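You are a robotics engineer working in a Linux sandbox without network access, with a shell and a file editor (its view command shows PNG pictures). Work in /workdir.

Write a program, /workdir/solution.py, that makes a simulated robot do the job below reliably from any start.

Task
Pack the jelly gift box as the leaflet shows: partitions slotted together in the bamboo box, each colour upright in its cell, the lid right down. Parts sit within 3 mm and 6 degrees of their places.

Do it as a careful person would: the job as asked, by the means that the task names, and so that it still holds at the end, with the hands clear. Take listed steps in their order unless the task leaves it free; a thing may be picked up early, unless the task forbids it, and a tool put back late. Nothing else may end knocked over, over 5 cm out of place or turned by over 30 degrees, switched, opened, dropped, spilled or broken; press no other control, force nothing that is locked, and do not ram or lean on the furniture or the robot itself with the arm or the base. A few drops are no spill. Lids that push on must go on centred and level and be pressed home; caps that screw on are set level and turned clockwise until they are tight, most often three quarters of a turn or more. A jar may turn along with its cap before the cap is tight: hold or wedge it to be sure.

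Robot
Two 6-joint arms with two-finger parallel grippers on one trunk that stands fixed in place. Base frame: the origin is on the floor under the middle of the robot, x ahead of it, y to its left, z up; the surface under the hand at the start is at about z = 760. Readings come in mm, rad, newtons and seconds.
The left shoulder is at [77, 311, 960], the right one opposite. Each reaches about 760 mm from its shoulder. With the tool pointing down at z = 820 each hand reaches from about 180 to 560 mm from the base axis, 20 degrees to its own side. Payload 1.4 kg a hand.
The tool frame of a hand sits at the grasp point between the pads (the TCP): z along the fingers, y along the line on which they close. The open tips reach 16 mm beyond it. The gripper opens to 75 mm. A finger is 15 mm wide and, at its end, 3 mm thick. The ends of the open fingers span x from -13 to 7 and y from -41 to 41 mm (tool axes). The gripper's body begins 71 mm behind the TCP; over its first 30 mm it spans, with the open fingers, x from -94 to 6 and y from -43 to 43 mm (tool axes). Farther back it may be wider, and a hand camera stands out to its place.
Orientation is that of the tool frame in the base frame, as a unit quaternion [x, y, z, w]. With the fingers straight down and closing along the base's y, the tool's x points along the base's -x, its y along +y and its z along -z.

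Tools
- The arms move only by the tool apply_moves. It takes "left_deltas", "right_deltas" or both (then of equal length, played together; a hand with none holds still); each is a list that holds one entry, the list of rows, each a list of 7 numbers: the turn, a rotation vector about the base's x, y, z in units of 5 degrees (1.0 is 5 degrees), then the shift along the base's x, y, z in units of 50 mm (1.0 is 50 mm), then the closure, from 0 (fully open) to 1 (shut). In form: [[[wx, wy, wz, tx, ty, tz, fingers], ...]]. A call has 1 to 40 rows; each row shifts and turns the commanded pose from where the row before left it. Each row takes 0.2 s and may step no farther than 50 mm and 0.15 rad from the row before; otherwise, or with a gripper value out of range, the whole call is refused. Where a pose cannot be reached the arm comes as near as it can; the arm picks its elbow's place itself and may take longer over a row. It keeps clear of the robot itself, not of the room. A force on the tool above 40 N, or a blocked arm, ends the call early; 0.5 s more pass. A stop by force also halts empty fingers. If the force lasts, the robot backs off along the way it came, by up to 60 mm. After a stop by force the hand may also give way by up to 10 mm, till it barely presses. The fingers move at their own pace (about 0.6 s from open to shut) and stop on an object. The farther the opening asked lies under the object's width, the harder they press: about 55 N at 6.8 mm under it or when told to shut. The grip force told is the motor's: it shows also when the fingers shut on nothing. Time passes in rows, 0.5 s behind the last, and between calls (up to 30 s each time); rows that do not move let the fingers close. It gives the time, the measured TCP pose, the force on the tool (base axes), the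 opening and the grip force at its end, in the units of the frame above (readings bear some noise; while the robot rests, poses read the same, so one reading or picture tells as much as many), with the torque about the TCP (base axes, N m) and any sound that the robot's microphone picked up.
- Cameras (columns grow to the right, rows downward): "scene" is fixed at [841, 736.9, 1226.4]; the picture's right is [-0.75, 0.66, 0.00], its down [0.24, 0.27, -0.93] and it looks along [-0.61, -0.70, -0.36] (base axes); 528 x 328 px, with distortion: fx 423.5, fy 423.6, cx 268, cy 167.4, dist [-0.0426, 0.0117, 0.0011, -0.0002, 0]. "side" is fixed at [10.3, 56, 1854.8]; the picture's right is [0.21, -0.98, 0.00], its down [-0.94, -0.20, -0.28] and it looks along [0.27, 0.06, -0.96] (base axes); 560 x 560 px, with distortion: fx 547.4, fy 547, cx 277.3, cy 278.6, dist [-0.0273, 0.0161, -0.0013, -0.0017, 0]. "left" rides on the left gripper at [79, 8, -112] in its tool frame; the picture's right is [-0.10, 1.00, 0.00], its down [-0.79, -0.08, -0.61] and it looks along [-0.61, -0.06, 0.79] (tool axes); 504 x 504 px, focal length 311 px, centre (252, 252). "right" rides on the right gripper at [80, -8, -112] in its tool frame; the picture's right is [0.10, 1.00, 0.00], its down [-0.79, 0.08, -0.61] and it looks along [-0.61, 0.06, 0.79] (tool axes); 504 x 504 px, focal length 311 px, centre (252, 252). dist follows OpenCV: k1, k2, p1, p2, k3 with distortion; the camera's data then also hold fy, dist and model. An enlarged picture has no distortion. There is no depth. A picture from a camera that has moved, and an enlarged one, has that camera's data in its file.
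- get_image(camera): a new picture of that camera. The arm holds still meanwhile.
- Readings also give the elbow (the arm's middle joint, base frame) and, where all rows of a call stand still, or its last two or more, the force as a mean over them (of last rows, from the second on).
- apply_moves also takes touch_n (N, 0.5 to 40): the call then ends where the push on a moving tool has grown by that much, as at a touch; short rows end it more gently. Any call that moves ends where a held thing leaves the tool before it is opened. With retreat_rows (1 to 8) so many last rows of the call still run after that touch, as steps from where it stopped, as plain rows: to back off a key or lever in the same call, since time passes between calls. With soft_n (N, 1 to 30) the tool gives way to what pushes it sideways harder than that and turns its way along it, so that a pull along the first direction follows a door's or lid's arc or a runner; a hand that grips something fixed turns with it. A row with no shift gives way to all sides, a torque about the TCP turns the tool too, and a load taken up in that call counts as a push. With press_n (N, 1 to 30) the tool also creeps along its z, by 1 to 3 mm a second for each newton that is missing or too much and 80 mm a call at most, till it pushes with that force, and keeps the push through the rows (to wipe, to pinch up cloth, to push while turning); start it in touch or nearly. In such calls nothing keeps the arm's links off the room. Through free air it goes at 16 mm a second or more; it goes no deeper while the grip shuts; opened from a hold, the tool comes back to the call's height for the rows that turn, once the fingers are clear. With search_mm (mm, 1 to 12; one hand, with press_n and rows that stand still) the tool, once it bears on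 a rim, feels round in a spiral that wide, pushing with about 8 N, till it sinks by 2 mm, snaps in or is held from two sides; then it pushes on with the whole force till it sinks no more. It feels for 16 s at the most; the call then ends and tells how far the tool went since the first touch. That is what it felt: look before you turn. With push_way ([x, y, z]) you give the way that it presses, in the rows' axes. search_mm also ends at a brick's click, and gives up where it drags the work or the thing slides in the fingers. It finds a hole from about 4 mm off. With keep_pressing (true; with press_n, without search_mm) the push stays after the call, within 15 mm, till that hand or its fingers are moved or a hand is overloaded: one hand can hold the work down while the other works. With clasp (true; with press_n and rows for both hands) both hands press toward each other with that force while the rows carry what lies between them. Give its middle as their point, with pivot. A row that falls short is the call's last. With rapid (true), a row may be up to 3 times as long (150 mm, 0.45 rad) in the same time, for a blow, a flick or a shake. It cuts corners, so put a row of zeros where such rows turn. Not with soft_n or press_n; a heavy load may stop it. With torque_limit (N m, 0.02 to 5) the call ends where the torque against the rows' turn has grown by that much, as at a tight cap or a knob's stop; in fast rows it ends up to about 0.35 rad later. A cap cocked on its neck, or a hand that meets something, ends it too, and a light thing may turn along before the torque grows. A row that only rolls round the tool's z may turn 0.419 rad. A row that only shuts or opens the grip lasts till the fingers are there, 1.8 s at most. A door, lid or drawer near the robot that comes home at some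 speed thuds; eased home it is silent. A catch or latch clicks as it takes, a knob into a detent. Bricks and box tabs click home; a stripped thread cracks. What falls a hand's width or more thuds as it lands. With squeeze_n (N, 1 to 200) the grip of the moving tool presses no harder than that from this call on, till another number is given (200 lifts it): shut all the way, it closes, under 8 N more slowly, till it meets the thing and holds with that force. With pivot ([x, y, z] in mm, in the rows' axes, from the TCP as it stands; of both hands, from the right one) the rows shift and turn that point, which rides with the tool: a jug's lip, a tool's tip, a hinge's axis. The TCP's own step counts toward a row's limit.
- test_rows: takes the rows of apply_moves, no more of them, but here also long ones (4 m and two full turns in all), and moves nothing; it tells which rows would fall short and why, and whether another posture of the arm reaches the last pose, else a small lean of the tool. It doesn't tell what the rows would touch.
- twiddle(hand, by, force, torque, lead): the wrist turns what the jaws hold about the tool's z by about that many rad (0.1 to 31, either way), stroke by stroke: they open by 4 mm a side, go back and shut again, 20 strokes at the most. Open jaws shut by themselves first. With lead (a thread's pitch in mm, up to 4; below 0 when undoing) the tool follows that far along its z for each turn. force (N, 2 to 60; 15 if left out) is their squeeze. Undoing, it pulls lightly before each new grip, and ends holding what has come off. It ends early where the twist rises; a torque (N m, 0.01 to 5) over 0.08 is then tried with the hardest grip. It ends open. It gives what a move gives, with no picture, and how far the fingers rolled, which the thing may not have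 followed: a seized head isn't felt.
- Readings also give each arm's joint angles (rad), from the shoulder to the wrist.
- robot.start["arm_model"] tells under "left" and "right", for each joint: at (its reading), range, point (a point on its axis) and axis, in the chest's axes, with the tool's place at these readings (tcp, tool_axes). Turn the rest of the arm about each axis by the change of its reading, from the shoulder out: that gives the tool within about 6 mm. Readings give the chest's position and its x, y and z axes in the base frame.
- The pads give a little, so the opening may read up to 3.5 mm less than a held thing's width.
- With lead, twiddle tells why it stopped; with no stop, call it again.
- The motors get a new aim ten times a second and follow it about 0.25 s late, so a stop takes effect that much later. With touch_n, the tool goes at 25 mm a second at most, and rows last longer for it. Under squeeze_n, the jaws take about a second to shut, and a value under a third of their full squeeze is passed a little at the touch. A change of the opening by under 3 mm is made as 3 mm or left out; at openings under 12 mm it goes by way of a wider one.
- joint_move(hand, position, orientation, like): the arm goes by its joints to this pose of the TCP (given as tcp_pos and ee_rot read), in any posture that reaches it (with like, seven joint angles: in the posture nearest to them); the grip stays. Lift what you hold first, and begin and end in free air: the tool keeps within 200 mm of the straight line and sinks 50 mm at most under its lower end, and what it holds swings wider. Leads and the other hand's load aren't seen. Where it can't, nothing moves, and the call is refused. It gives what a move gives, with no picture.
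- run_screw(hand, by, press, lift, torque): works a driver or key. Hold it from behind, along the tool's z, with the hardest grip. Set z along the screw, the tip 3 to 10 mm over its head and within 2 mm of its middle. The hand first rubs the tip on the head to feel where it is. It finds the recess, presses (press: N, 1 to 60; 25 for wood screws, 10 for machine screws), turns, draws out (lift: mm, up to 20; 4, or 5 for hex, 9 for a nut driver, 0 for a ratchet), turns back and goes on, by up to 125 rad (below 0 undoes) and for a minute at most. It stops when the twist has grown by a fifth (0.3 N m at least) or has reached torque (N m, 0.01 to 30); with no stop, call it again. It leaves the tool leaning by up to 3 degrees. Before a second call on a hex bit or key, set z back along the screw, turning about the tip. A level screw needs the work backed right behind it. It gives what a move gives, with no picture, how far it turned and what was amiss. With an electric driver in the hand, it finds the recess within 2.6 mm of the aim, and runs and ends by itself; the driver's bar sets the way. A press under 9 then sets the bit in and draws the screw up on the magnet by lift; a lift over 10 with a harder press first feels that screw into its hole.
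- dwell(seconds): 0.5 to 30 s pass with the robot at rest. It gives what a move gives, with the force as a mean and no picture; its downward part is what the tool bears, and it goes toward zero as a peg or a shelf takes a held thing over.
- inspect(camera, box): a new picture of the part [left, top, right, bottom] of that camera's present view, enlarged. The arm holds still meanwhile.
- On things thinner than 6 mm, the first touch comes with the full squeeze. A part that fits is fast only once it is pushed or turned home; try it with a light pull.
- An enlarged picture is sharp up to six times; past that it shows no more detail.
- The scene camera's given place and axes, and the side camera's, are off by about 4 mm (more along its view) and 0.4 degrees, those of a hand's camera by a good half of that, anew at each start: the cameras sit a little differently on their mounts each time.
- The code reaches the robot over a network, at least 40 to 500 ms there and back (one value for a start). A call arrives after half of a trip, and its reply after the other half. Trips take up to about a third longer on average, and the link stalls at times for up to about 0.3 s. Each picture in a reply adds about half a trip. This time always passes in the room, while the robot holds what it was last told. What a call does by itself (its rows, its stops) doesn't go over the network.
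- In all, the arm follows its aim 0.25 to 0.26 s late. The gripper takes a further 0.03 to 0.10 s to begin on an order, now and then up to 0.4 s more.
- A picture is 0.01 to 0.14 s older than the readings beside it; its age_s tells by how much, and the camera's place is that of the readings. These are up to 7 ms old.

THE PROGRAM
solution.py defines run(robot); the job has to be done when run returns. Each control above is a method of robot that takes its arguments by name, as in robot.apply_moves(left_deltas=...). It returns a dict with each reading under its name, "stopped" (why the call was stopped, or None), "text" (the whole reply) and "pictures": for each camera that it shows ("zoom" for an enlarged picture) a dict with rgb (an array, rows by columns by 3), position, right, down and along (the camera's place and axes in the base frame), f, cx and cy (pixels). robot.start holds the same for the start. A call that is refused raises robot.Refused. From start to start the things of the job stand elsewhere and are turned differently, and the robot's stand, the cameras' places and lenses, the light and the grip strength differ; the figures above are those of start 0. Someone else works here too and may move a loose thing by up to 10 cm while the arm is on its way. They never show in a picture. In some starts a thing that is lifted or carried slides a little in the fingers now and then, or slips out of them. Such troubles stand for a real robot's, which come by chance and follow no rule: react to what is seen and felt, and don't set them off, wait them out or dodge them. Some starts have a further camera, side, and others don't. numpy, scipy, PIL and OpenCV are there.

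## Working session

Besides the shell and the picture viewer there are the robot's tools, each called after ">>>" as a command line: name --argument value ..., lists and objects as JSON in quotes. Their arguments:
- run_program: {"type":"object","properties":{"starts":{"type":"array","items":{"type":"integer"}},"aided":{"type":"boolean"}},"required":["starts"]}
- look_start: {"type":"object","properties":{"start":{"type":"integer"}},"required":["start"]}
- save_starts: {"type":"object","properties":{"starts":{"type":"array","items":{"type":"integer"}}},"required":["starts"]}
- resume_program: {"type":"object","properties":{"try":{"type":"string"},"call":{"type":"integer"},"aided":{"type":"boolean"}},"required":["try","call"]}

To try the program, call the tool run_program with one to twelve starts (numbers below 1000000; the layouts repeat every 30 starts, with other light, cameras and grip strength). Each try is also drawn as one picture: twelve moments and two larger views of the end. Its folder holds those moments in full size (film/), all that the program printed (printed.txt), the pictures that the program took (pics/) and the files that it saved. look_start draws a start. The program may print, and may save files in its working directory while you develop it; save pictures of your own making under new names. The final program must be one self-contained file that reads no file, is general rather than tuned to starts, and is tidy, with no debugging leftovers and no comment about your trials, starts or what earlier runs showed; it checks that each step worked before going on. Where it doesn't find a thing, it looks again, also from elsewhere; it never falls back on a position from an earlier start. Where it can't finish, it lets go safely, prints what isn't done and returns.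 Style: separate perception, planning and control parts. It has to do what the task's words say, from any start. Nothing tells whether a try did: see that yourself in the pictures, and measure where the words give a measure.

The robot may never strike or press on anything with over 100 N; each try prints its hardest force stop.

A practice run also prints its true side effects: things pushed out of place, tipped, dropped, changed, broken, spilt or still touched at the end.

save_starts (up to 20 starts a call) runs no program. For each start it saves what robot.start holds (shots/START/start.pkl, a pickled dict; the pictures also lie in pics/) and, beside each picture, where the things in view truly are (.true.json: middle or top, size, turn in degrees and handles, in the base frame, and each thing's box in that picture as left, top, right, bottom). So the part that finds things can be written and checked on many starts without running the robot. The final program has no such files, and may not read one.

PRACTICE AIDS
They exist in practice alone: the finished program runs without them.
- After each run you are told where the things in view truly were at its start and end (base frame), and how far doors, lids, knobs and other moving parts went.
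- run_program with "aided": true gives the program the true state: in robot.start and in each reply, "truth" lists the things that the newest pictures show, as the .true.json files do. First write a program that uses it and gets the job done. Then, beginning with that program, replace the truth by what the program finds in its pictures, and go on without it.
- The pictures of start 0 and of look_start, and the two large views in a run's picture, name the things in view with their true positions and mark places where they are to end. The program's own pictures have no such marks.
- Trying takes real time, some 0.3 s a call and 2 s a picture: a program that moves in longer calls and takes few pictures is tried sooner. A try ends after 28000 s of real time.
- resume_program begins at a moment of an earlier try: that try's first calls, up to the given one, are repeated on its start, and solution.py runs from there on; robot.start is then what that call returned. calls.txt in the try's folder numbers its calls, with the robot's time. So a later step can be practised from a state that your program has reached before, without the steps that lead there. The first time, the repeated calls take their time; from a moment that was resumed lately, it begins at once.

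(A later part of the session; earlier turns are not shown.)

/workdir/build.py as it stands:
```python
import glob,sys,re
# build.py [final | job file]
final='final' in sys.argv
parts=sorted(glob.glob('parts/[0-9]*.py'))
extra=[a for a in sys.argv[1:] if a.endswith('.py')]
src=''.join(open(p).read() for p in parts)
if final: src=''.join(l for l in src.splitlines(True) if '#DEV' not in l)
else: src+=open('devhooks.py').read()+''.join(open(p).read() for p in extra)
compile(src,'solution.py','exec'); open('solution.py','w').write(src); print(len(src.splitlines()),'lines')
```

>>> run_program --starts '[20,21,22,23,24,25,26,27,28,29]'

```text
start 20: the program ran to its end; ended at 1061 s after 533 calls; force stops 0; side effects: none; picture: runs/042_start20/film.png
truly, at the start (base frame, mm): bamboo box middle [464.0, -41.0, 773.0], turned -81.0 degrees; jelly cup middle [311.0, 287.0, 783.0], turned -90.0 degrees; jelly cup middle [310.0, 220.0, 783.0], turned -50.0 degrees; jelly cup middle [310.0, 153.0, 783.0], turned -10.0 degrees; jelly cup middle [378.0, 287.0, 783.0], turned 30.0 degrees; jelly cup middle [377.0, 153.0, 783.0], turned 110.0 degrees; jelly cup middle [440.0, 295.0, 783.0], turned -76.0 degrees; jelly cup middle [444.0, 220.0, 783.0], turned -170.0 degrees; jelly cup middle [444.0, 153.0, 783.0], turned -130.0 degrees; long partition middle [378.0, -320.0, 777.0], turned -90.0 degrees; short partition middle [276.0, -320.0, 777.0], turned -90.0 degrees; short partition middle [310.0, -320.0, 777.0], turned -90.0 degrees; short partition middle [344.0, -320.0, 777.0], turned -90.0 degrees; clear lid middle [483.0, -320.0, 799.0], turned -90.0 degrees; blue jelly cup middle [377.0, 220.0, 783.0], turned 70.0 degrees; jelly tray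 middle [377.0, 220.0, 766.0], turned -90.0 degrees
truly, at the end (base frame, mm): bamboo box middle [363.0, -55.0, 773.0], turned -90.0 degrees; jelly cup middle [389.0, -29.0, 784.0], turned -133.0 degrees; jelly cup middle [389.0, 24.0, 784.0], turned -73.0 degrees; jelly cup middle [389.0, -133.0, 784.0], turned -34.0 degrees; jelly cup middle [336.0, -30.0, 784.0], turned -19.0 degrees; jelly cup middle [337.0, -81.0, 784.0], turned 97.0 degrees; jelly cup middle [337.0, 22.0, 784.0], turned -121.0 degrees; jelly cup middle [389.0, -80.0, 784.0], turned 151.0 degrees; jelly cup middle [338.0, -132.0, 784.0], turned -167.0 degrees; long partition middle [364.0, -55.0, 776.0], turned 90.0 degrees; short partition middle [364.0, -107.0, 776.0], turned 0.0 degrees; short partition middle [364.0, -55.0, 776.0], turned 0.0 degrees; short partition middle [363.0, -3.0, 776.0], turned 0.0 degrees; clear lid middle [362.0, -54.0, 798.0], turned -90.0 degrees; blue jelly cup middle [377.0, 220.0, 783.0], turned 70.0 degrees; partition board middle [406.0, -320.0, 767.0], turned -90.0 degrees
Trying again: the orange cup is not where it was

start 21: the program ran to its end; ended at 1051 s after 522 calls; force stops 0; side effects: none; picture: runs/042_start21/film.png
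truly, at the start (base frame, mm): bamboo box middle [517.0, -100.0, 773.0], turned -174.0 degrees; jelly cup middle [418.0, 235.0, 783.0], turned -89.0 degrees; jelly cup middle [419.0, 168.0, 783.0], turned -49.0 degrees; jelly cup middle [420.0, 101.0, 783.0], turned -9.0 degrees; jelly cup middle [485.0, 237.0, 783.0], turned 31.0 degrees; jelly cup middle [487.0, 103.0, 783.0], turned 111.0 degrees; jelly cup middle [552.0, 238.0, 783.0], turned 151.0 degrees; jelly cup middle [553.0, 171.0, 783.0], turned -169.0 degrees; jelly cup middle [554.0, 104.0, 783.0], turned -129.0 degrees; long partition middle [479.0, -317.0, 777.0], turned -91.0 degrees; short partition middle [377.0, -316.0, 777.0], turned -91.0 degrees; short partition middle [411.0, -316.0, 777.0], turned -91.0 degrees; short partition middle [445.0, -317.0, 777.0], turned -91.0 degrees; clear lid middle [622.0, -346.0, 799.0], turned -176.0 degrees; blue jelly cup middle [486.0, 170.0, 783.0], turned 71.0 degrees; partition board middle [506.0, -318.0, 767.0], turned -91.0 degrees
truly, at the end (base frame, mm): bamboo box middle [421.0, -50.0, 773.0], turned -91.0 degrees; jelly cup middle [446.0, -24.0, 784.0], turned -122.0 degrees; jelly cup middle [447.0, 28.0, 784.0], turned -67.0 degrees; jelly cup middle [445.0, -128.0, 784.0], turned -42.0 degrees; jelly cup middle [394.0, -22.0, 784.0], turned -8.0 degrees; jelly cup middle [393.0, -75.0, 784.0], turned 85.0 degrees; jelly cup middle [395.0, 29.0, 784.0], turned 125.0 degrees; jelly cup middle [445.0, -76.0, 784.0], turned 159.0 degrees; jelly cup middle [393.0, -128.0, 784.0], turned -162.0 degrees; long partition middle [421.0, -50.0, 776.0], turned 89.0 degrees; short partition middle [419.0, -102.0, 776.0], turned -1.0 degrees;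 short partition middle [422.0, 2.0, 776.0], turned -1.0 degrees; short partition middle [420.0, -50.0, 776.0], turned -1.0 degrees; clear lid middle [419.0, -49.0, 798.0], turned -91.0 degrees; partition board middle [508.0, -318.0, 767.0], turned -91.0 degrees; blue jelly cup middle [484.0, 177.0, 783.0], turned 70.0 degrees

start 22: the program ran to its end; ended at 983 s after 619 calls; force stops 0; side effects: none; picture: runs/042_start22/film.png
truly, at the start (base frame, mm): bamboo box middle [338.0, -89.0, 773.0], turned -89.0 degrees; jelly cup middle [199.0, 221.0, 783.0], turned -82.0 degrees; jelly cup middle [208.0, 154.0, 783.0], turned -42.0 degrees; jelly cup middle [217.0, 88.0, 783.0], turned -2.0 degrees; jelly cup middle [265.0, 230.0, 783.0], turned 38.0 degrees; jelly cup middle [283.0, 97.0, 783.0], turned 118.0 degrees; jelly cup middle [341.0, 224.0, 783.0], turned 100.0 degrees; jelly cup middle [340.0, 172.0, 783.0], turned -162.0 degrees; jelly cup middle [349.0, 106.0, 783.0], turned -122.0 degrees; long partition middle [278.0, -370.0, 777.0], turned -90.0 degrees; short partition middle [176.0, -370.0, 777.0], turned -90.0 degrees; short partition middle [210.0, -370.0, 777.0], turned -90.0 degrees; short partition middle [244.0, -370.0, 777.0], turned -90.0 degrees; clear lid middle [383.0, -370.0, 799.0], turned -90.0 degrees; partition board middle [305.0, -370.0, 767.0], turned -90.0 degrees; blue jelly cup middle [274.0, 163.0, 783.0], turned 78.0 degrees
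truly, at the end (base frame, mm): bamboo box middle [337.0, -89.0, 773.0], turned -89.0 degrees; jelly cup middle [362.0, -62.0, 784.0], turned -131.0 degrees; jelly cup middle [313.0, -168.0, 784.0], turned -97.0 degrees; jelly cup middle [365.0, -165.0, 784.0], turned -45.0 degrees; jelly cup middle [363.0, -115.0, 784.0], turned 3.0 degrees; jelly cup middle [311.0, -116.0, 784.0], turned 101.0 degrees; jelly cup middle [309.0, -12.0, 784.0], turned 64.0 degrees; jelly cup middle [310.0, -65.0, 784.0], turned -176.0 degrees; jelly cup middle [361.0, -10.0, 784.0], turned -134.0 degrees; long partition middle [338.0, -88.0, 776.0], turned 91.0 degrees; short partition middle [339.0, -141.0, 776.0], turned 1.0 degrees; short partition middle [338.0, -88.0, 776.0], turned 1.0 degrees; short partition middle [336.0, -37.0, 776.0], turned 2.0 degrees; clear lid middle [337.0, -87.0, 798.0], turned -89.0 degrees; partition board middle [330.0, -370.0, 767.0], turned -89.0 degrees; blue jelly cup middle [274.0, 163.0, 783.0], turned 78.0 degrees

start 23: the program ran to its end; ended at 1110 s after 1465 calls; force stops 0; side effects: none; picture: runs/042_start23/film.png
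truly, at the start (base frame, mm): bamboo box middle [347.0, -49.0, 773.0], turned -86.0 degrees; jelly cup middle [190.0, 271.0, 783.0], turned 77.0 degrees; jelly cup middle [200.0, 209.0, 783.0], turned -54.0 degrees; jelly cup middle [196.0, 142.0, 783.0], turned -14.0 degrees; jelly cup middle [271.0, 271.0, 783.0], turned 26.0 degrees; jelly cup middle [262.0, 137.0, 783.0], turned 106.0 degrees; jelly cup middle [345.0, 260.0, 783.0], turned -39.0 degrees; jelly cup middle [334.0, 200.0, 783.0], turned -174.0 degrees; jelly cup middle [329.0, 133.0, 783.0], turned -134.0 degrees; long partition middle [285.0, -312.0, 777.0], turned -90.0 degrees; short partition middle [183.0, -312.0, 777.0], turned -90.0 degrees; short partition middle [217.0, -312.0, 777.0], turned -90.0 degrees; short partition middle [251.0, -312.0, 777.0], turned -90.0 degrees; clear lid middle [390.0, -312.0, 799.0], turned -90.0 degrees; partition board middle [312.0, -312.0, 767.0], turned -90.0 degrees; blue jelly cup middle [267.0, 204.0, 783.0], turned 66.0 degrees
truly, at the end (base frame, mm): bamboo box middle [349.0, -48.0, 773.0], turned -86.0 degrees; jelly cup middle [190.0, 271.0, 783.0], turned 77.0 degrees; jelly cup middle [200.0, 209.0, 783.0], turned -54.0 degrees; jelly cup middle [196.0, 142.0, 783.0], turned -14.0 degrees; jelly cup middle [377.0, -73.0, 784.0], turned -16.0 degrees; jelly cup middle [324.0, -76.0, 784.0], turned 90.0 degrees; jelly cup middle [380.0, -124.0, 784.0], turned -85.0 degrees; jelly cup middle [316.0, 244.0, 783.0], turned 155.0 degrees; jelly cup middle [328.0, -127.0, 784.0], turned -160.0 degrees; long partition middle [349.0, -48.0, 776.0], turned 94.0 degrees; short partition middle [353.0, -100.0, 776.0], turned 4.0 degrees; short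 partition middle [349.0, -49.0, 776.0], turned 4.0 degrees; short partition middle [346.0, 4.0, 776.0], turned 4.0 degrees; clear lid middle [414.0, -309.0, 799.0], turned -89.0 degrees; partition board middle [337.0, -309.0, 767.0], turned -89.0 degrees; blue jelly cup middle [233.0, 237.0, 783.0], turned 135.0 degrees
Trying again: the right arm fell short
Trying again: the right arm fell short
Trying again: the right arm fell short
Trying again: the right arm fell short
Trying again: another cup stands in the fingers' way
Trying again: another cup stands in the fingers' way
Trying again: another cup stands in the fingers' way
Trying again: another cup stands in the fingers' way
Stopped: the orange cup could not be packed
Not packed: orange cup, green cup, purple cup, red cup, lid

start 24: the program ran to its end; ended at 982 s after 468 calls; force stops 0; side effects: none; picture: runs/042_start24/film.png
truly, at the start (base frame, mm): bamboo box middle [488.0, -8.0, 773.0], turned -109.0 degrees; jelly cup middle [368.0, 353.0, 783.0], turned -96.0 degrees; jelly cup middle [360.0, 286.0, 783.0], turned -56.0 degrees; jelly cup middle [353.0, 219.0, 783.0], turned -16.0 degrees; jelly cup middle [434.0, 345.0, 783.0], turned 24.0 degrees; jelly cup middle [420.0, 212.0, 783.0], turned 104.0 degrees; jelly cup middle [501.0, 338.0, 783.0], turned 144.0 degrees; jelly cup middle [494.0, 272.0, 783.0], turned -176.0 degrees; jelly cup middle [496.0, 195.0, 783.0], turned 58.0 degrees; long partition middle [432.0, -276.0, 777.0], turned -92.0 degrees; short partition middle [330.0, -273.0, 777.0], turned -92.0 degrees; short partition middle [364.0, -274.0, 777.0], turned -92.0 degrees; short partition middle [398.0, -275.0, 777.0], turned -92.0 degrees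; clear lid middle [537.0, -279.0, 799.0], turned -92.0 degrees; blue jelly cup middle [427.0, 279.0, 783.0], turned 64.0 degrees; jelly tray middle [427.0, 279.0, 766.0], turned -96.0 degrees
truly, at the end (base frame, mm): bamboo box middle [400.0, -7.0, 773.0], turned -92.0 degrees; jelly cup middle [374.0, -31.0, 784.0], turned -151.0 degrees; jelly cup middle [429.0, 71.0, 784.0], turned -87.0 degrees; jelly cup middle [423.0, -86.0, 784.0], turned -51.0 degrees; jelly cup middle [376.0, 21.0, 784.0], turned -24.0 degrees; jelly cup middle [428.0, 18.0, 784.0], turned 81.0 degrees; jelly cup middle [377.0, 73.0, 784.0], turned 104.0 degrees; jelly cup middle [425.0, -34.0, 784.0], turned 148.0 degrees; jelly cup middle [371.0, -83.0, 784.0], turned 24.0 degrees; long partition middle [400.0, -7.0, 776.0], turned -92.0 degrees; short partition middle [398.0, -59.0, 776.0], turned 178.0 degrees; short partition middle [400.0, -7.0, 776.0], turned 178.0 degrees; short partition middle [402.0, 44.0, 776.0], turned 178.0 degrees; clear lid middle [401.0, -8.0, 798.0], turned -92.0 degrees; blue jelly cup middle [427.0, 279.0, 783.0], turned 64.0 degrees; partition board middle [458.0, -277.0, 767.0], turned -92.0 degrees

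start 25: the program ran to its end; ended at 1230 s after 570 calls; force stops 0; side effects: none; picture: runs/042_start25/film.png
truly, at the start (base frame, mm): bamboo box middle [509.0, -165.0, 773.0], turned -90.0 degrees; jelly cup middle [353.0, 160.0, 783.0], turned -92.0 degrees; jelly cup middle [350.0, 93.0, 783.0], turned -52.0 degrees; jelly cup middle [348.0, 26.0, 783.0], turned -12.0 degrees; jelly cup middle [420.0, 157.0, 783.0], turned 28.0 degrees; jelly cup middle [414.0, 24.0, 783.0], turned 108.0 degrees; jelly cup middle [487.0, 155.0, 783.0], turned 148.0 degrees; jelly cup middle [484.0, 88.0, 783.0], turned -172.0 degrees; jelly cup middle [481.0, 21.0, 783.0], turned -132.0 degrees; long partition middle [417.0, -419.0, 777.0], turned -92.0 degrees; short partition middle [315.0, -415.0, 777.0], turned -92.0 degrees; short partition middle [349.0, -417.0, 777.0], turned -92.0 degrees; short partition middle [383.0, -418.0, 777.0], turned -92.0 degrees; clear lid middle [555.0, -452.0, 799.0], turned -8.0 degrees; partition board middle [444.0, -421.0, 767.0], turned -92.0 degrees; blue jelly cup middle [417.0, 91.0, 783.0], turned 68.0 degrees
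truly, at the end (base frame, mm): bamboo box middle [397.0, -148.0, 773.0], turned -92.0 degrees; jelly cup middle [424.0, -123.0, 784.0], turned -127.0 degrees; jelly cup middle [426.0, -71.0, 784.0], turned -62.0 degrees; jelly cup middle [420.0, -226.0, 784.0], turned -43.0 degrees; jelly cup middle [421.0, -174.0, 784.0], turned -17.0 degrees; jelly cup middle [369.0, -173.0, 784.0], turned 82.0 degrees; jelly cup middle [374.0, -69.0, 784.0], turned 116.0 degrees; jelly cup middle [372.0, -120.0, 784.0], turned 160.0 degrees; jelly cup middle [367.0, -224.0, 784.0], turned -171.0 degrees; long partition middle [397.0, -147.0, 776.0], turned 88.0 degrees; short partition middle [395.0, -199.0, 776.0], turned -2.0 degrees; short partition middle [397.0, -147.0, 776.0], turned -2.0 degrees; short partition middle [399.0, -96.0, 776.0], turned -2.0 degrees; clear lid middle [398.0, -147.0, 798.0], turned 88.0 degrees; partition board middle [444.0, -420.0, 767.0], turned -92.0 degrees; blue jelly cup middle [417.0, 91.0, 783.0], turned 68.0 degrees

start 26: the program ran to its end; ended at 1020 s after 584 calls; force stops 0; side effects: jb lid is still touched; picture: runs/042_start26/film.png
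truly, at the start (base frame, mm): bamboo box middle [405.0, 0.0, 773.0], turned 178.0 degrees; jelly cup middle [333.0, 407.0, 783.0], turned -101.0 degrees; jelly cup middle [321.0, 341.0, 783.0], turned -61.0 degrees; jelly cup middle [308.0, 275.0, 783.0], turned -21.0 degrees; jelly cup middle [399.0, 394.0, 783.0], turned 19.0 degrees; jelly cup middle [374.0, 262.0, 783.0], turned 99.0 degrees; jelly cup middle [465.0, 381.0, 783.0], turned 139.0 degrees; jelly cup middle [452.0, 316.0, 783.0], turned 179.0 degrees; jelly cup middle [440.0, 250.0, 783.0], turned -141.0 degrees; long partition middle [378.0, -219.0, 777.0], turned -88.0 degrees; short partition middle [276.0, -223.0, 777.0], turned -88.0 degrees; short partition middle [310.0, -222.0, 777.0], turned -88.0 degrees; short partition middle [344.0, -220.0, 777.0], turned -88.0 degrees; clear lid middle [483.0, -216.0, 799.0], turned -88.0 degrees; blue jelly cup middle [386.0, 328.0, 783.0], turned 59.0 degrees; jelly tray middle [386.0, 328.0, 766.0], turned -101.0 degrees
truly, at the end (base frame, mm): bamboo box middle [404.0, -1.0, 773.0], turned 179.0 degrees; jelly cup middle [429.0, -27.0, 784.0], turned -164.0 degrees; jelly cup middle [482.0, -28.0, 784.0], turned -108.0 degrees; jelly cup middle [482.0, 24.0, 784.0], turned -48.0 degrees; jelly cup middle [431.0, 25.0, 784.0], turned -33.0 degrees; jelly cup middle [380.0, 27.0, 784.0], turned 66.0 degrees; jelly cup middle [326.0, -23.0, 784.0], turned 76.0 degrees; jelly cup middle [377.0, -26.0, 784.0], turned 133.0 degrees; jelly cup middle [327.0, 27.0, 784.0], turned -178.0 degrees; long partition middle [404.0, 0.0, 776.0], turned 179.0 degrees; short partition middle [456.0, -2.0, 776.0], turned -91.0 degrees; short partition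 middle [404.0, -1.0, 776.0], turned -91.0 degrees; short partition middle [352.0, 0.0, 776.0], turned -91.0 degrees; clear lid middle [402.0, 0.0, 798.0], turned -1.0 degrees; blue jelly cup middle [386.0, 328.0, 783.0], turned 59.0 degrees; jelly tray middle [386.0, 328.0, 766.0], turned -101.0 degrees
Trying again: the lid does not come to rest over its seat
Trying again: the lid does not come to rest over its seat
Trying again: the seat of the lid is out of reach
Trying again: the seat of the lid is out of reach
Trying again: the seat of the lid is out of reach
Trying again: the seat of the lid is out of reach
Trying again: the seat of the lid is out of reach
Trying again: the seat of the lid is out of reach
Stopped: the lid could not be packed
Not packed: lid
While withdrawing: a pose is out of reach

start 27: the program ran to its end; ended at 1480 s after 776 calls; force stops 0; side effects: none; picture: runs/042_start27/film.png
truly, at the start (base frame, mm): bamboo box middle [443.0, -126.0, 773.0], turned -89.0 degrees; jelly cup middle [292.0, -4.0, 779.0], turned 177.0 degrees; jelly cup middle [315.0, 119.0, 783.0], turned -48.0 degrees; jelly cup middle [317.0, 52.0, 783.0], turned -8.0 degrees; jelly cup middle [380.0, 189.0, 783.0], turned 32.0 degrees; jelly cup middle [384.0, 55.0, 783.0], turned 112.0 degrees; jelly cup middle [447.0, 191.0, 783.0], turned 152.0 degrees; jelly cup middle [467.0, 127.0, 783.0], turned -35.0 degrees; jelly cup middle [465.0, 59.0, 783.0], turned 89.0 degrees; long partition middle [378.0, -420.0, 777.0], turned -90.0 degrees; short partition middle [276.0, -420.0, 777.0], turned -90.0 degrees; short partition middle [310.0, -420.0, 777.0], turned -90.0 degrees; short partition middle [344.0, -420.0, 777.0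], turned -90.0 degrees; clear lid middle [483.0, -420.0, 799.0], turned -90.0 degrees; blue jelly cup middle [382.0, 122.0, 783.0], turned 72.0 degrees; jelly tray middle [382.0, 122.0, 766.0], turned -88.0 degrees
truly, at the end (base frame, mm): bamboo box middle [362.0, -101.0, 773.0], turned -89.0 degrees; jelly cup middle [336.0, -127.0, 784.0], turned 163.0 degrees; jelly cup middle [386.0, -23.0, 784.0], turned -58.0 degrees; jelly cup middle [388.0, -178.0, 784.0], turned -40.0 degrees; jelly cup middle [388.0, -129.0, 784.0], turned -19.0 degrees; jelly cup middle [388.0, -75.0, 784.0], turned 79.0 degrees; jelly cup middle [335.0, -23.0, 784.0], turned 118.0 degrees; jelly cup middle [336.0, -74.0, 784.0], turned -10.0 degrees; jelly cup middle [336.0, -180.0, 784.0], turned 48.0 degrees; long partition middle [362.0, -101.0, 776.0], turned 91.0 degrees; short partition middle [362.0, -153.0, 776.0], turned 1.0 degrees; short partition middle [362.0, -101.0, 776.0], turned 1.0 degrees; short partition middle [361.0, -49.0, 776.0], turned 1.0 degrees; clear lid middle [362.0, -101.0, 798.0], turned -89.0 degrees; partition board middle [406.0, -420.0, 767.0], turned -90.0 degrees; blue jelly cup middle [382.0, 122.0, 783.0], turned 72.0 degrees
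Trying again: the box was not where it had been
Trying again: the box was not where it had been

start 28: the program ran to its end; ended at 1011 s after 467 calls; force stops 0; side effects: none; picture: runs/042_start28/film.png
truly, at the start (base frame, mm): bamboo box middle [538.0, -49.0, 773.0], turned -88.0 degrees; jelly cup middle [421.0, 271.0, 783.0], turned -90.0 degrees; jelly cup middle [422.0, 204.0, 783.0], turned -50.0 degrees; jelly cup middle [422.0, 137.0, 783.0], turned -10.0 degrees; jelly cup middle [481.0, 282.0, 783.0], turned -101.0 degrees; jelly cup middle [483.0, 119.0, 783.0], turned -151.0 degrees; jelly cup middle [555.0, 272.0, 783.0], turned 150.0 degrees; jelly cup middle [574.0, 203.0, 783.0], turned 12.0 degrees; jelly cup middle [556.0, 138.0, 783.0], turned -130.0 degrees; long partition middle [479.0, -304.0, 777.0], turned -90.0 degrees; short partition middle [377.0, -304.0, 777.0], turned -90.0 degrees; short partition middle [411.0, -304.0, 777.0], turned -90.0 degrees; short partition middle [445.0, -304.0, 777.0], turned -90.0 degrees; clear lid middle [584.0, -303.0, 799.0], turned -90.0 degrees; partition board middle [506.0, -303.0, 767.0], turned -90.0 degrees; blue jelly cup middle [489.0, 204.0, 783.0], turned 70.0 degrees
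truly, at the end (base frame, mm): bamboo box middle [420.0, -36.0, 773.0], turned -90.0 degrees; jelly cup middle [445.0, -9.0, 784.0], turned -123.0 degrees; jelly cup middle [445.0, 43.0, 784.0], turned -68.0 degrees; jelly cup middle [446.0, -114.0, 784.0], turned -44.0 degrees; jelly cup middle [394.0, -11.0, 784.0], turned -142.0 degrees; jelly cup middle [393.0, -61.0, 784.0], turned -172.0 degrees; jelly cup middle [392.0, 43.0, 784.0], turned 116.0 degrees; jelly cup middle [445.0, -61.0, 784.0], turned -23.0 degrees; jelly cup middle [393.0, -114.0, 784.0], turned -163.0 degrees; long partition middle [420.0, -36.0, 776.0], turned 90.0 degrees; short partition middle [420.0, -88.0, 776.0], turned 0.0 degrees; short partition middle [420.0, 16.0, 776.0], turned 0.0 degrees; short partition middle [420.0, -36.0, 776.0], turned 0.0 degrees; clear lid middle [421.0, -34.0, 798.0], turned -90.0 degrees; partition board middle [506.0, -303.0, 767.0], turned -90.0 degrees; blue jelly cup middle [489.0, 204.0, 783.0], turned 70.0 degrees

start 29: the program ran to its end; ended at 856 s after 459 calls; force stops 0; side effects: none; picture: runs/042_start29/film.png
truly, at the start (base frame, mm): bamboo box middle [409.0, 33.0, 773.0], turned -81.0 degrees; jelly cup middle [249.0, 353.0, 783.0], turned -87.0 degrees; jelly cup middle [252.0, 286.0, 783.0], turned -47.0 degrees; jelly cup middle [255.0, 219.0, 783.0], turned -7.0 degrees; jelly cup middle [316.0, 356.0, 783.0], turned 33.0 degrees; jelly cup middle [322.0, 222.0, 783.0], turned 113.0 degrees; jelly cup middle [383.0, 359.0, 783.0], turned 153.0 degrees; jelly cup middle [386.0, 292.0, 783.0], turned -167.0 degrees; jelly cup middle [389.0, 225.0, 783.0], turned -127.0 degrees; long partition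 middle [328.0, -270.0, 777.0], turned -90.0 degrees; short partition middle [226.0, -270.0, 777.0], turned -90.0 degrees; short partition middle [260.0, -270.0, 777.0], turned -90.0 degrees; short partition middle [294.0, -270.0, 777.0], turned -90.0 degrees; clear lid middle [433.0, -270.0, 799.0], turned -90.0 degrees; blue jelly cup middle [319.0, 289.0, 783.0], turned 73.0 degrees; jelly tray middle [319.0, 289.0, 766.0], turned -87.0 degrees
truly, at the end (base frame, mm): bamboo box middle [412.0, 34.0, 773.0], turned -81.0 degrees; jelly cup middle [433.0, 64.0, 784.0], turned -121.0 degrees; jelly cup middle [424.0, 116.0, 784.0], turned -52.0 degrees; jelly cup middle [450.0, -39.0, 784.0], turned -47.0 degrees; jelly cup middle [382.0, 55.0, 784.0], turned -21.0 degrees; jelly cup middle [390.0, 4.0, 784.0], turned 86.0 degrees; jelly cup middle [373.0, 107.0, 784.0], turned 109.0 degrees; jelly cup middle [441.0, 13.0, 784.0], turned 155.0 degrees; jelly cup middle [398.0, -47.0, 784.0], turned -165.0 degrees; long partition middle [413.0, 34.0, 776.0], turned -80.0 degrees; short partition middle [421.0, -17.0, 776.0], turned -171.0 degrees; short partition middle [413.0, 34.0, 776.0], turned -171.0 degrees; short partition middle [404.0, 85.0, 776.0], turned -170.0 degrees; clear lid middle [412.0, 35.0, 798.0], turned -81.0 degrees; blue jelly cup middle [319.0, 289.0, 783.0], turned 73.0 degrees; jelly tray middle [319.0, 289.0, 766.0], turned -87.0 degrees
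```

View /workdir/runs/042_start23/film.png

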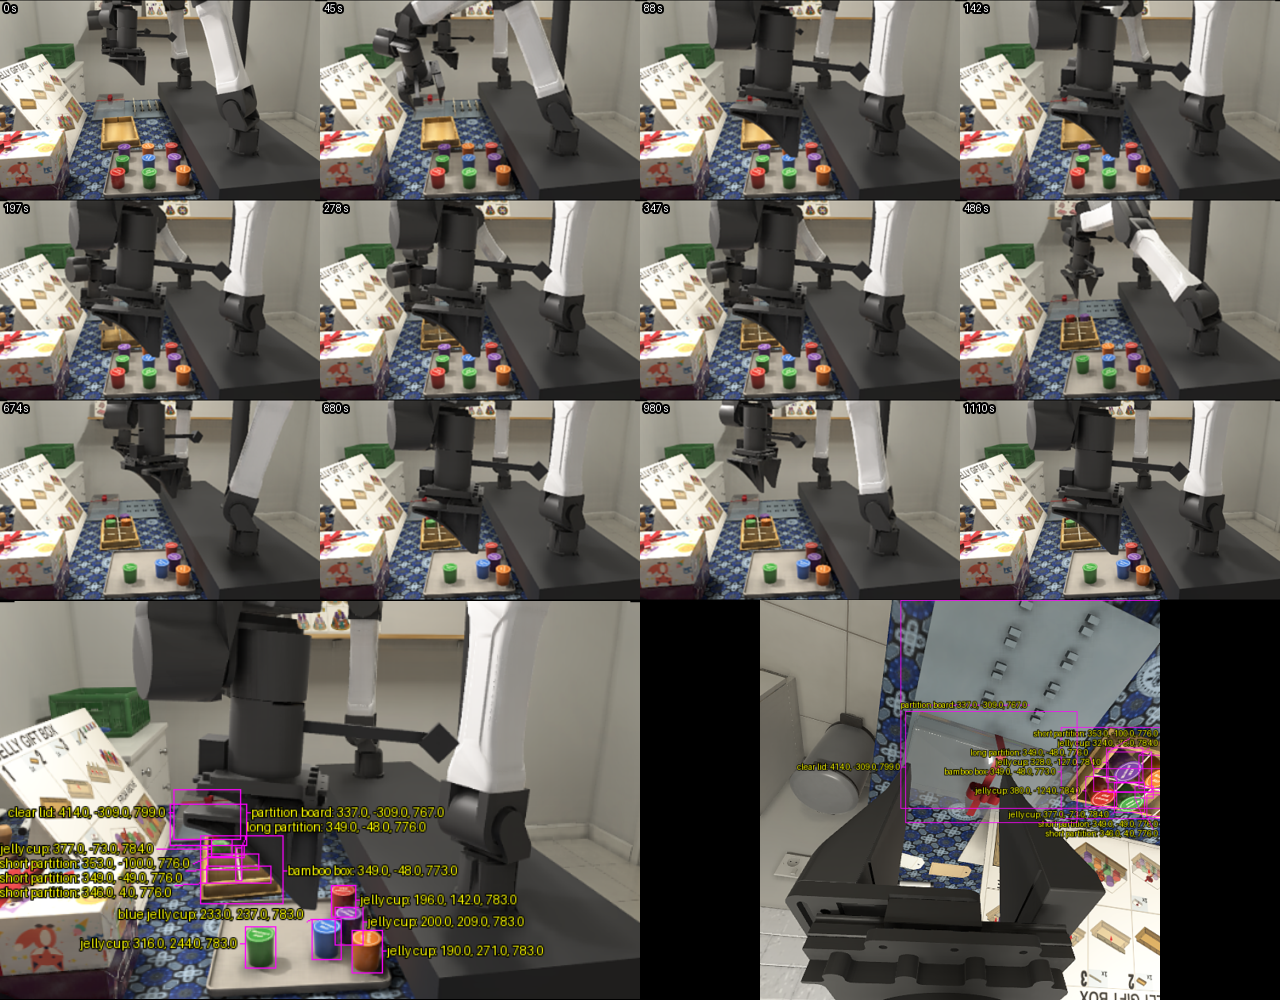

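View /workdir/runs/042_start26/film.png

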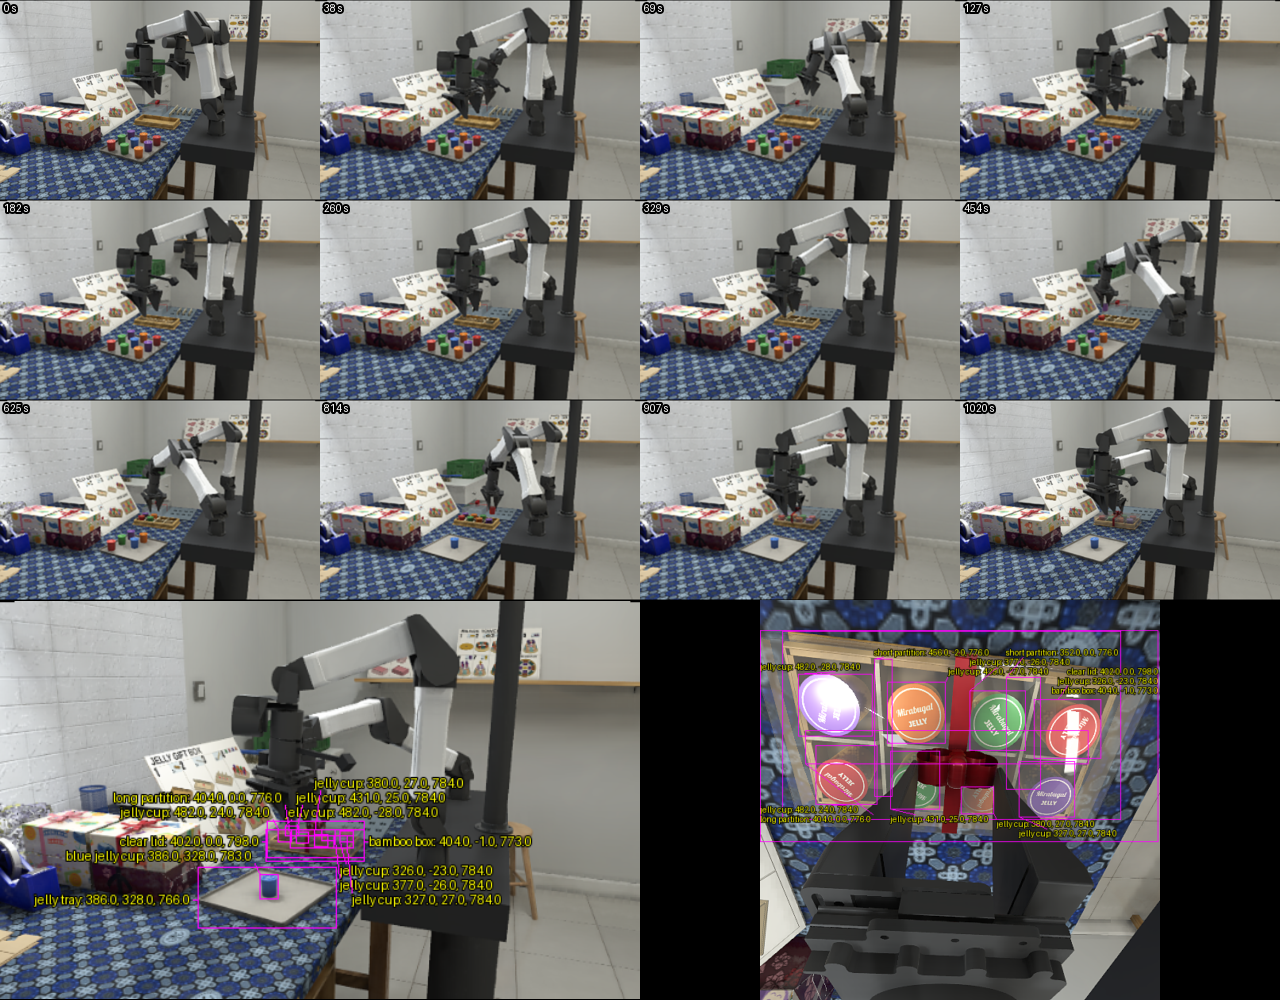

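```bash
cd /workdir; ls runs/042_start23 runs/042_start26; ls runs/042_start23/pics | wc -l; head -c 1500 runs/042_start23/calls.txt; echo; cat mkresume.py; cat dev.py; cat devhooks.py
```

```text
runs/042_start23:
calls.txt
film
film.png
pics
printed.txt
solution.py

runs/042_start26:
calls.txt
film
film.png
pics
printed.txt
solution.py
234
1 4.2 s apply_moves
2 7.8 s apply_moves
3 7.9 s get_image
4 13.2 s apply_moves
5 13.2 s get_image
6 16.9 s apply_moves
7 16.9 s get_image
8 17.8 s test_rows
9 20.8 s apply_moves
10 20.9 s get_image
11 25.6 s apply_moves
12 25.6 s get_image
13 30.4 s apply_moves
14 30.5 s get_image
15 31.3 s test_rows
16 34.2 s apply_moves
17 34.3 s get_image
18 39.8 s apply_moves
19 44.9 s apply_moves
20 44.9 s get_image
21 49.6 s apply_moves
22 49.6 s get_image
23 54.5 s apply_moves
24 54.5 s get_image
25 58.1 s apply_moves
26 58.2 s get_image
27 58.9 s test_rows
28 63.7 s apply_moves
29 63.8 s get_image
30 67.7 s apply_moves
31 67.7 s get_image
32 78.6 s apply_moves
33 78.7 s test_rows
34 81.3 s apply_moves
35 81.3 s get_image
36 87.8 s test_rows
37 90.0 s apply_moves
38 90.1 s get_image
39 92.6 s test_rows
40 92.7 s test_rows
41 92.8 s test_rows
42 92.9 s test_rows
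43 92.9 s test_rows
44 93.0 s test_rows
45 93.1 s test_rows
46 93.2 s test_rows
47 93.8 s test_rows
48 93.9 s test_rows
49 94.0 s test_rows
50 94.1 s test_rows
51 94.2 s test_rows
52 95.5 s apply_moves
53 95.6 s test_rows
54 97.8 s apply_moves
55 97.8 s get_image
56 104.6 s apply_moves
57 109.8 s apply_moves
58 109.8 s get_image
59 112.3 s apply_moves
60 114.1 s apply_moves
61 115.2 s apply_moves
62 116.6 s apply_moves
63 118.2 s apply_moves
64 119.8 s apply_moves
65 121.3 s apply_moves
66 123.5 s apply_moves
67 125.7 s apply_moves
68 134.3 s apply_moves
69 135.3 s apply_moves
70 135.4 s get_image
71 138.9 s apply_moves
72 140.9
# mkresume.py RUN START "section header" [hook.py]: builds a program that goes on from the start of that step
from dev import *
import re,subprocess
run,st,sec=int(sys.argv[1]),int(sys.argv[2]),sys.argv[3]
d=rundir(run,st); L=open(d+'/log.txt').read(); before=L[:L.index('===== '+sec)]
n=max(map(int,re.findall(r'#(\d+) ',before)))
S=[pickle.load(open(d+'/shot%03d.pkl'%i,'rb')) for i in range(n+1)]
err={s['side']:s['errors'].tolist() for s in S}
box=[f for f in fits(run,st) if f[0]<=n and f[1]=='BOX' and f[4]>.6][-1][2]
home=np.array(re.search(r'calibrated \d+ \d+ \[(.*?)\]',L).group(1).split(),float)[:2]
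calls=[l.split() for l in open(d+'/calls.txt')]; call=[int(c[0]) for c in calls if c[-1]=='get_image'][n]
s0=pickle.load(open('shots/%d/start.pkl'%(st%30),'rb'))
mount={h:(inv(toolpose(s0,h))@campose(s0['pictures'][h])).tolist() for h in('left','right')}
name=sec.rsplit(' ',1)[0]; done=sum(1 for l in before.splitlines() if l.startswith('=====') and l.endswith(' 0'))
src=f'''
_init=Job.__init__
def _run(self):
    for arm in (self.left,self.right):
        arm.correct(np.array({err!r}[arm.side])); arm.closure=1-arm.opening/75
    self.arm=getattr(self,{S[-1]['side']!r}); self.box.pose=np.array({box.tolist()!r}); self.home=np.array({home.tolist()!r}); self.near=self.box.pose
    for i in range(min({done},12)):
        part=self.todo.pop(0); part.stop=part.seat; self.packed.append(part)
        if part.shape in (LONG, SHORT): self.box.shape = self.box.shape.joined(part.shape, part.seat)
    while self.todo[0].shape is CUP or not _n:
        self.pack(self.todo[0]); self.packed.append(self.todo.pop(0))
        if len(_n)>=len(SHARES): break
Job.run=_run
_real=run
def run(robot):
    robot.start["arm_model"]={s0['arm_model']!r}
    robot.start["chest position"]={list(s0['chest position'])!r}
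    pics={{}}
    for h in ("left","right"):
        T=frame(Rotation.from_quat(robot.start[h+"_ee_rot"]).as_matrix(),robot.start[h+"_tcp_pos"])@np.array({mount!r}[h])
        pics[h]=dict(right=T[:3,0],down=T[:3,1],along=T[:3,2],position=T[:3,3])
    pics={{h:robot.get_image(camera=h)["pictures"][h] for h in pics}}
    robot.start["pictures"]=pics
    _real(robot)
'''
open('/tmp/resume.py','w').write(src)
subprocess.run(['python','build.py','/tmp/resume.py']+sys.argv[4:]); print('try',d.split('/')[-1],'call',call)
import glob,pickle,json,sys,time
from PIL import Image
for _f in sorted(glob.glob('/workdir/parts/[0-9]*.py')): exec(compile(open(_f).read(),_f,'exec'))
np.set_printoptions(precision=2,suppress=True,linewidth=200)
def campose(p): return frame(Rotation.from_matrix(np.c_[p['right'],p['down'],p['along']]).as_matrix(),p['position'])
def toolpose(r,h): return frame(Rotation.from_quat(r[h+'_ee_rot']).as_matrix(),r[h+'_tcp_pos'])
def draw(view,things,S=2,im=None,col=(255,0,255)):
    if im is None:
        im=view.rgb.copy(); im[view.masked]=im[view.masked]*.7+40
        im=cv2.resize(im.astype(np.uint8),None,fx=S,fy=S,interpolation=cv2.INTER_CUBIC)
    for sh,T in things:
        P=sh.points[~sh.hides(carry(inv(T),view.pose[:3,3]),sh.points)]
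        for u in (view.project(carry(T,P))+.5)*S-.5:
            if 0<=u[0]<im.shape[1]-1 and 0<=u[1]<im.shape[0]-1: cv2.circle(im,(int(round(u[0])),int(round(u[1]))),1 if S>2 else 0,col,-1)
    return im
def save(ims,cols,name='v/a.png'):
    ims=list(ims)
    while len(ims)%cols: ims.append(ims[0]*0)
    Image.fromarray(np.vstack([np.hstack(ims[i:i+cols]) for i in range(0,len(ims),cols)])).save(name)
def show(T): return np.r_[T[:3,3],np.degrees(gap(T,levelled(T))[3:5]),np.degrees(yaw_of(T))]
def shot(run,n):
    d=pickle.load(open(glob.glob(f'runs/{run:03d}_*/shot{n:03d}.pkl')[0],'rb')); v=View(d['pic'],d['pose'],d['side'],d['opening']); v.d=d; v.n=n; return v
def truth(v,name): return [flat(*t['centre'][:2],t['foot_top_z'][0],t['yaw']*DEG) for t in v.d['truth'] if t['name']==name]
def crop(v,things,point,half=40,S=6):
    im=draw(v,things,S); u=((v.project(np.array(point,float))+.5)*S).astype(int); h=half*S
    im=np.pad(im,((h,h),(h,h),(0,0))); u=np.clip(u,0,504*S); return im[u[1]:u[1]+2*h,u[0]:u[0]+2*h]
def face(v,T,xs,zs,y,S,axis='xz',step=2):
    x,z=np.meshgrid(np.arange(xs[0],xs[1],1/S),np.arange(zs[1],zs[0],-1/S))
    P={'xz':[x,x*0+y,z],'xy':[x,z,x*0+y],'yz':[x*0+y,x,z]}[axis]
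    im=np.clip(sample(v.rgb,v.project(carry(T,np.dstack(P))),cv2.INTER_CUBIC),0,255).astype(np.uint8).copy()
    for a in range(-130,130,step):
        for b in range(-70,70,step): cv2.circle(im,(int((a-xs[0])*S),int((zs[1]-b)*S)),1 if a%10==0 and b%10==0 else 0,(255,255,0),-1)
    return im
def note(*a): pass
def log(*a): print(*a)
def fits(run,start=None):
    f=open(rundir(run,start)+'/fits.pkl','rb'); out=[]
    while True:
        try: out.append(pickle.load(f))
        except EOFError: return out
def rundir(run,start=None): return glob.glob(f'/workdir/runs/{run:03d}_start{"*" if start is None else start}')[0]
def shot(run,n,start=None):
    d=pickle.load(open(rundir(run,start)+f'/shot{n:03d}.pkl','rb')); v=View(d['pic'],d['pose'],d['side'],d['opening']); v.d=d; v.n=n; return v
def multi(items,cols,S=1.2,h=380):
    ims=[]
    for run,st,n in items:
        v=shot(run,n,st); im=draw(v,[],S)
        for f in fits(run,st):
            if f[0]==n and f[4]>.3: draw(v,[(globals()[f[1]],f[2])],S,im,(0,255,0) if f[4]>.65 else (255,0,255))
        im=np.ascontiguousarray(im[:int(h*S)]); cv2.putText(im,'%d:%d'%(st,n),(5,18),0,.6,(255,255,0),2); ims.append(im)
    save(ims,cols)

import pickle, sys
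np.set_printoptions(precision=1, suppress=True, linewidth=200)
SHOTS = []
_LOG = open("log.txt", "w")
NAMES = {SHINY_CUP: "SHINY_CUP", BOX: "BOX", CUP: "CUP", LID: "LID", LONG: "LONG", SHORT: "SHORT"}
TRUE = {SHINY_CUP: "jelly cup", BOX: "bamboo box", CUP: "jelly cup", LID: "clear lid", LONG: "long partition", SHORT: "short partition"}
def log(*a): print(*a, file=_LOG, flush=True)
_print = print
def print(*a, **k):
    _print(*a, **k)
    if not k: _print("PRINT", *a, file=_LOG, flush=True)
def keep(view, arm, reply):
    view.n = len(SHOTS)
    SHOTS.append(1)
    pic = reply["pictures"][arm.side]
    view.truth = reply.get("truth")
    pickle.dump(dict(pic=pic, pose=view.pose, side=arm.side, opening=arm.opening, tool=arm.pose, truth=reply.get("truth"),
                     time=reply.get("time_s"), errors=arm.errors), open("shot%03d.pkl" % view.n, "wb"))
def note(view, shape, fit, guess):
    pickle.dump((view.n, NAMES.get(shape,"BOX"), fit.pose, guess, fit.support, fit.count), open("fits.pkl", "ab"))
    c = carry(fit.pose, [0, 0, shape.corners[:, 2].max() / 2]); tr = ""
    T = [t for t in view.truth or [] if t["name"].endswith(TRUE.get(shape,"bamboo box"))]
    if T:
        t = min(T, key=lambda t: norm(c - t["centre"])); tr = "err %s yaw %s tilt %s" % (c - t["centre"], t["yaw"], t["tilt"])
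    if fit.support > .6 or sys._getframe(2).f_code.co_name != "spot": log("    #%d %s" % (view.n, NAMES.get(shape,"BOX")), show(fit.pose), "%.2f %d" % (fit.support, fit.count), tr, ["%.2f" % e for e in fit.ends] or "")
def show(T): return np.r_[T[:3,3],np.degrees(gap(T,levelled(T))[3:5]),np.degrees(yaw_of(T))]
```

```bash
cd /workdir && python build.py && cat rep.py && ls runs/042_start23/film runs/042_start23/pics | head -40
```

```text
1687 lines
# rep.py run : one line per part, and the true result
import sys,glob,re,pickle,numpy as np
for d in sorted(glob.glob(f'/workdir/runs/{int(sys.argv[1]):03d}_start*'),key=lambda d:int(d.split('start')[1])):
    try: L=open(d+'/log.txt').read()
    except FileNotFoundError: continue
    o=[]
    for l in L.splitlines():
        if l.startswith('calibrated'): o.append('cal'+l.split()[1]+l.split()[2]+':'+l.split()[-1])
        elif l.startswith('====='): w=l.split(); o.append('|'+w[1][:3]+(w[-1] if w[-1]!='0' else ''))
        elif l.startswith('seated'): w=l.split(); o.append(w[1]+'/'+w[2])
        elif l.startswith('PRINT'): o.append('<'+l[6:].replace('Trying again: ','').replace('the ','').replace('partition ','')[:60]+'>')
        elif l.startswith(('SHORT','EVENT')): o.append('['+l+']')
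        elif l.startswith('levelled'): v=l.split('[')[-1].rstrip(']').split(); o.append('L%s,%s'%(v[2],v[4]))
        elif l.startswith('held moved'):
            v=np.array(re.findall(r'-?[\d.]+',l),float)
            if np.abs(v[:3]).max()>2 or np.abs(v[3:]).max()>2: o.append('(slid %s)'%v)
    print(d.split('_')[-1],len(glob.glob(d+'/shot*')),'pics',' '.join(o))
    # things that jumped between pictures
    last={}; ev=[]
    for f in sorted(glob.glob(d+'/shot*.pkl')):
        T=pickle.load(open(f,'rb'))['truth'] or []
        for t in T:
            if t['name'] in('jelly cup','short partition'):
                if t['tilt']>15 and ('tilt',t['name']) not in last: last['tilt',t['name']]=1; ev.append(f"#{f[-7:-4]} {t['name']} tilt {t['tilt']} at {t['centre']}")
                continue
            c=np.array(t['centre']); p=last.get(t['name'])
            if p is not None and np.linalg.norm(c[:2]-p[:2])>6 and abs(c[2]-p[2])<5 and c[2]<805: ev.append(f"#{f[-7:-4]} {t['name']} {c-p}")
            last[t['name']]=c
    if ev: print('     moved:','; '.join(ev))
runs/042_start23/film:
00_0s.png
01_45s.png
02_88s.png
03_142s.png
04_197s.png
05_278s.png
06_347s.png
07_486s.png
08_674s.png
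09_880s.png
10_980s.png
11_1110s.png

runs/042_start23/pics:
000_left.json
000_left.png
000_right.json
000_right.png
000_scene.json
000_scene.png
000_side.json
000_side.png
004_right.json
004_right.png
007_right.json
007_right.png
009_right.json
009_right.png
013_right.json
013_right.png
015_right.json
015_right.png
018_right.json
018_right.png
021_right.json
021_right.png
026_left.json
026_left.png
028_left.json
```

>>> run_program --starts '[23,26]' --aided true

```text
start 23: the program ran to its end; ended at 1279 s after 2354 calls; force stops 0; side effects: none; picture: runs/043_start23/film.png
truly, at the start (base frame, mm): bamboo box middle [347.0, -49.0, 773.0], turned -86.0 degrees; jelly cup middle [190.0, 271.0, 783.0], turned 77.0 degrees; jelly cup middle [200.0, 209.0, 783.0], turned -54.0 degrees; jelly cup middle [196.0, 142.0, 783.0], turned -14.0 degrees; jelly cup middle [271.0, 271.0, 783.0], turned 26.0 degrees; jelly cup middle [262.0, 137.0, 783.0], turned 106.0 degrees; jelly cup middle [345.0, 260.0, 783.0], turned -39.0 degrees; jelly cup middle [334.0, 200.0, 783.0], turned -174.0 degrees; jelly cup middle [329.0, 133.0, 783.0], turned -134.0 degrees; long partition middle [285.0, -312.0, 777.0], turned -90.0 degrees; short partition middle [183.0, -312.0, 777.0], turned -90.0 degrees; short partition middle [217.0, -312.0, 777.0], turned -90.0 degrees; short partition middle [251.0, -312.0, 777.0], turned -90.0 degrees; clear lid middle [390.0, -312.0, 799.0], turned -90.0 degrees; partition board middle [312.0, -312.0, 767.0], turned -90.0 degrees; blue jelly cup middle [267.0, 204.0, 783.0], turned 66.0 degrees
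truly, at the end (base frame, mm): bamboo box middle [349.0, -49.0, 773.0], turned -86.0 degrees; jelly cup middle [190.0, 270.0, 783.0], turned 77.0 degrees; jelly cup middle [200.0, 209.0, 783.0], turned -54.0 degrees; jelly cup middle [196.0, 142.0, 783.0], turned -14.0 degrees; jelly cup middle [238.0, 276.0, 783.0], turned 15.0 degrees; jelly cup middle [324.0, -77.0, 784.0], turned 90.0 degrees; jelly cup middle [381.0, -126.0, 784.0], turned -84.0 degrees; jelly cup middle [375.0, -73.0, 784.0], turned 157.0 degrees; jelly cup middle [328.0, -128.0, 784.0], turned -159.0 degrees; long partition middle [349.0, -49.0, 776.0], turned 94.0 degrees; short partition middle [353.0, -101.0, 776.0], turned 4.0 degrees; short partition middle [349.0, -49.0, 776.0], turned 4.0 degrees; short partition middle [345.0, 2.0, 776.0], turned 4.0 degrees; clear lid middle [412.0, -309.0, 799.0], turned -89.0 degrees; partition board middle [334.0, -310.0, 767.0], turned -89.0 degrees; blue jelly cup middle [243.0, 239.0, 783.0], turned 146.0 degrees
Trying again: the green cup is not where it was
Trying again: another cup stands in the fingers' way
Trying again: another cup stands in the fingers' way
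Trying again: no orange cup was found within reach
Trying again: no orange cup was found within reach
Trying again: no orange cup was found within reach
Trying again: no orange cup was found within reach
Trying again: no orange cup was found within reach
Trying again: no orange cup was found within reach
Stopped: the orange cup could not be packed
Not packed: orange cup, green cup, purple cup, red cup, lid

start 26: the program ran to its end; ended at 1046 s after 589 calls; force stops 0; side effects: jb lid is still touched; picture: runs/043_start26/film.png
truly, at the start (base frame, mm): bamboo box middle [405.0, 0.0, 773.0], turned 178.0 degrees; jelly cup middle [333.0, 407.0, 783.0], turned -101.0 degrees; jelly cup middle [321.0, 341.0, 783.0], turned -61.0 degrees; jelly cup middle [308.0, 275.0, 783.0], turned -21.0 degrees; jelly cup middle [399.0, 394.0, 783.0], turned 19.0 degrees; jelly cup middle [374.0, 262.0, 783.0], turned 99.0 degrees; jelly cup middle [465.0, 381.0, 783.0], turned 139.0 degrees; jelly cup middle [452.0, 316.0, 783.0], turned 179.0 degrees; jelly cup middle [440.0, 250.0, 783.0], turned -141.0 degrees; long partition middle [378.0, -219.0, 777.0], turned -88.0 degrees; short partition middle [276.0, -223.0, 777.0], turned -88.0 degrees; short partition middle [310.0, -222.0, 777.0], turned -88.0 degrees; short partition middle [344.0, -220.0, 777.0], turned -88.0 degrees; clear lid middle [483.0, -216.0, 799.0], turned -88.0 degrees; blue jelly cup middle [386.0, 328.0, 783.0], turned 59.0 degrees; jelly tray middle [386.0, 328.0, 766.0], turned -101.0 degrees
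truly, at the end (base frame, mm): bamboo box middle [405.0, 1.0, 773.0], turned -179.0 degrees; jelly cup middle [431.0, -24.0, 784.0], turned -162.0 degrees; jelly cup middle [485.0, -23.0, 784.0], turned -107.0 degrees; jelly cup middle [485.0, 28.0, 784.0], turned -44.0 degrees; jelly cup middle [433.0, 26.0, 784.0], turned -22.0 degrees; jelly cup middle [379.0, 26.0, 784.0], turned 63.0 degrees; jelly cup middle [328.0, -26.0, 784.0], turned 76.0 degrees; jelly cup middle [379.0, -24.0, 784.0], turned 130.0 degrees; jelly cup middle [327.0, 26.0, 784.0], turned 180.0 degrees; long partition middle [405.0, 1.0, 776.0], turned -179.0 degrees; short partition middle [457.0, 2.0, 776.0], turned -89.0 degrees; short partition middle [406.0, 1.0, 776.0], turned -89.0 degrees; short partition middle [353.0, 0.0, 776.0], turned -89.0 degrees; clear lid middle [404.0, 6.0, 810.0], turned 1.0 degrees; blue jelly cup middle [386.0, 328.0, 783.0], turned 59.0 degrees; jelly tray middle [386.0, 328.0, 766.0], turned -101.0 degrees
Trying again: the lid is held up
Trying again: the seat of the lid is out of reach
Trying again: the seat of the lid is out of reach
Trying again: the seat of the lid is out of reach
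Trying again: the seat of the lid is out of reach
Trying again: the seat of the lid is out of reach
Trying again: the seat of the lid is out of reach
Trying again: the seat of the lid is out of reach
Stopped: the lid could not be packed
Not packed: lid
While withdrawing: a pose is out of reach
```

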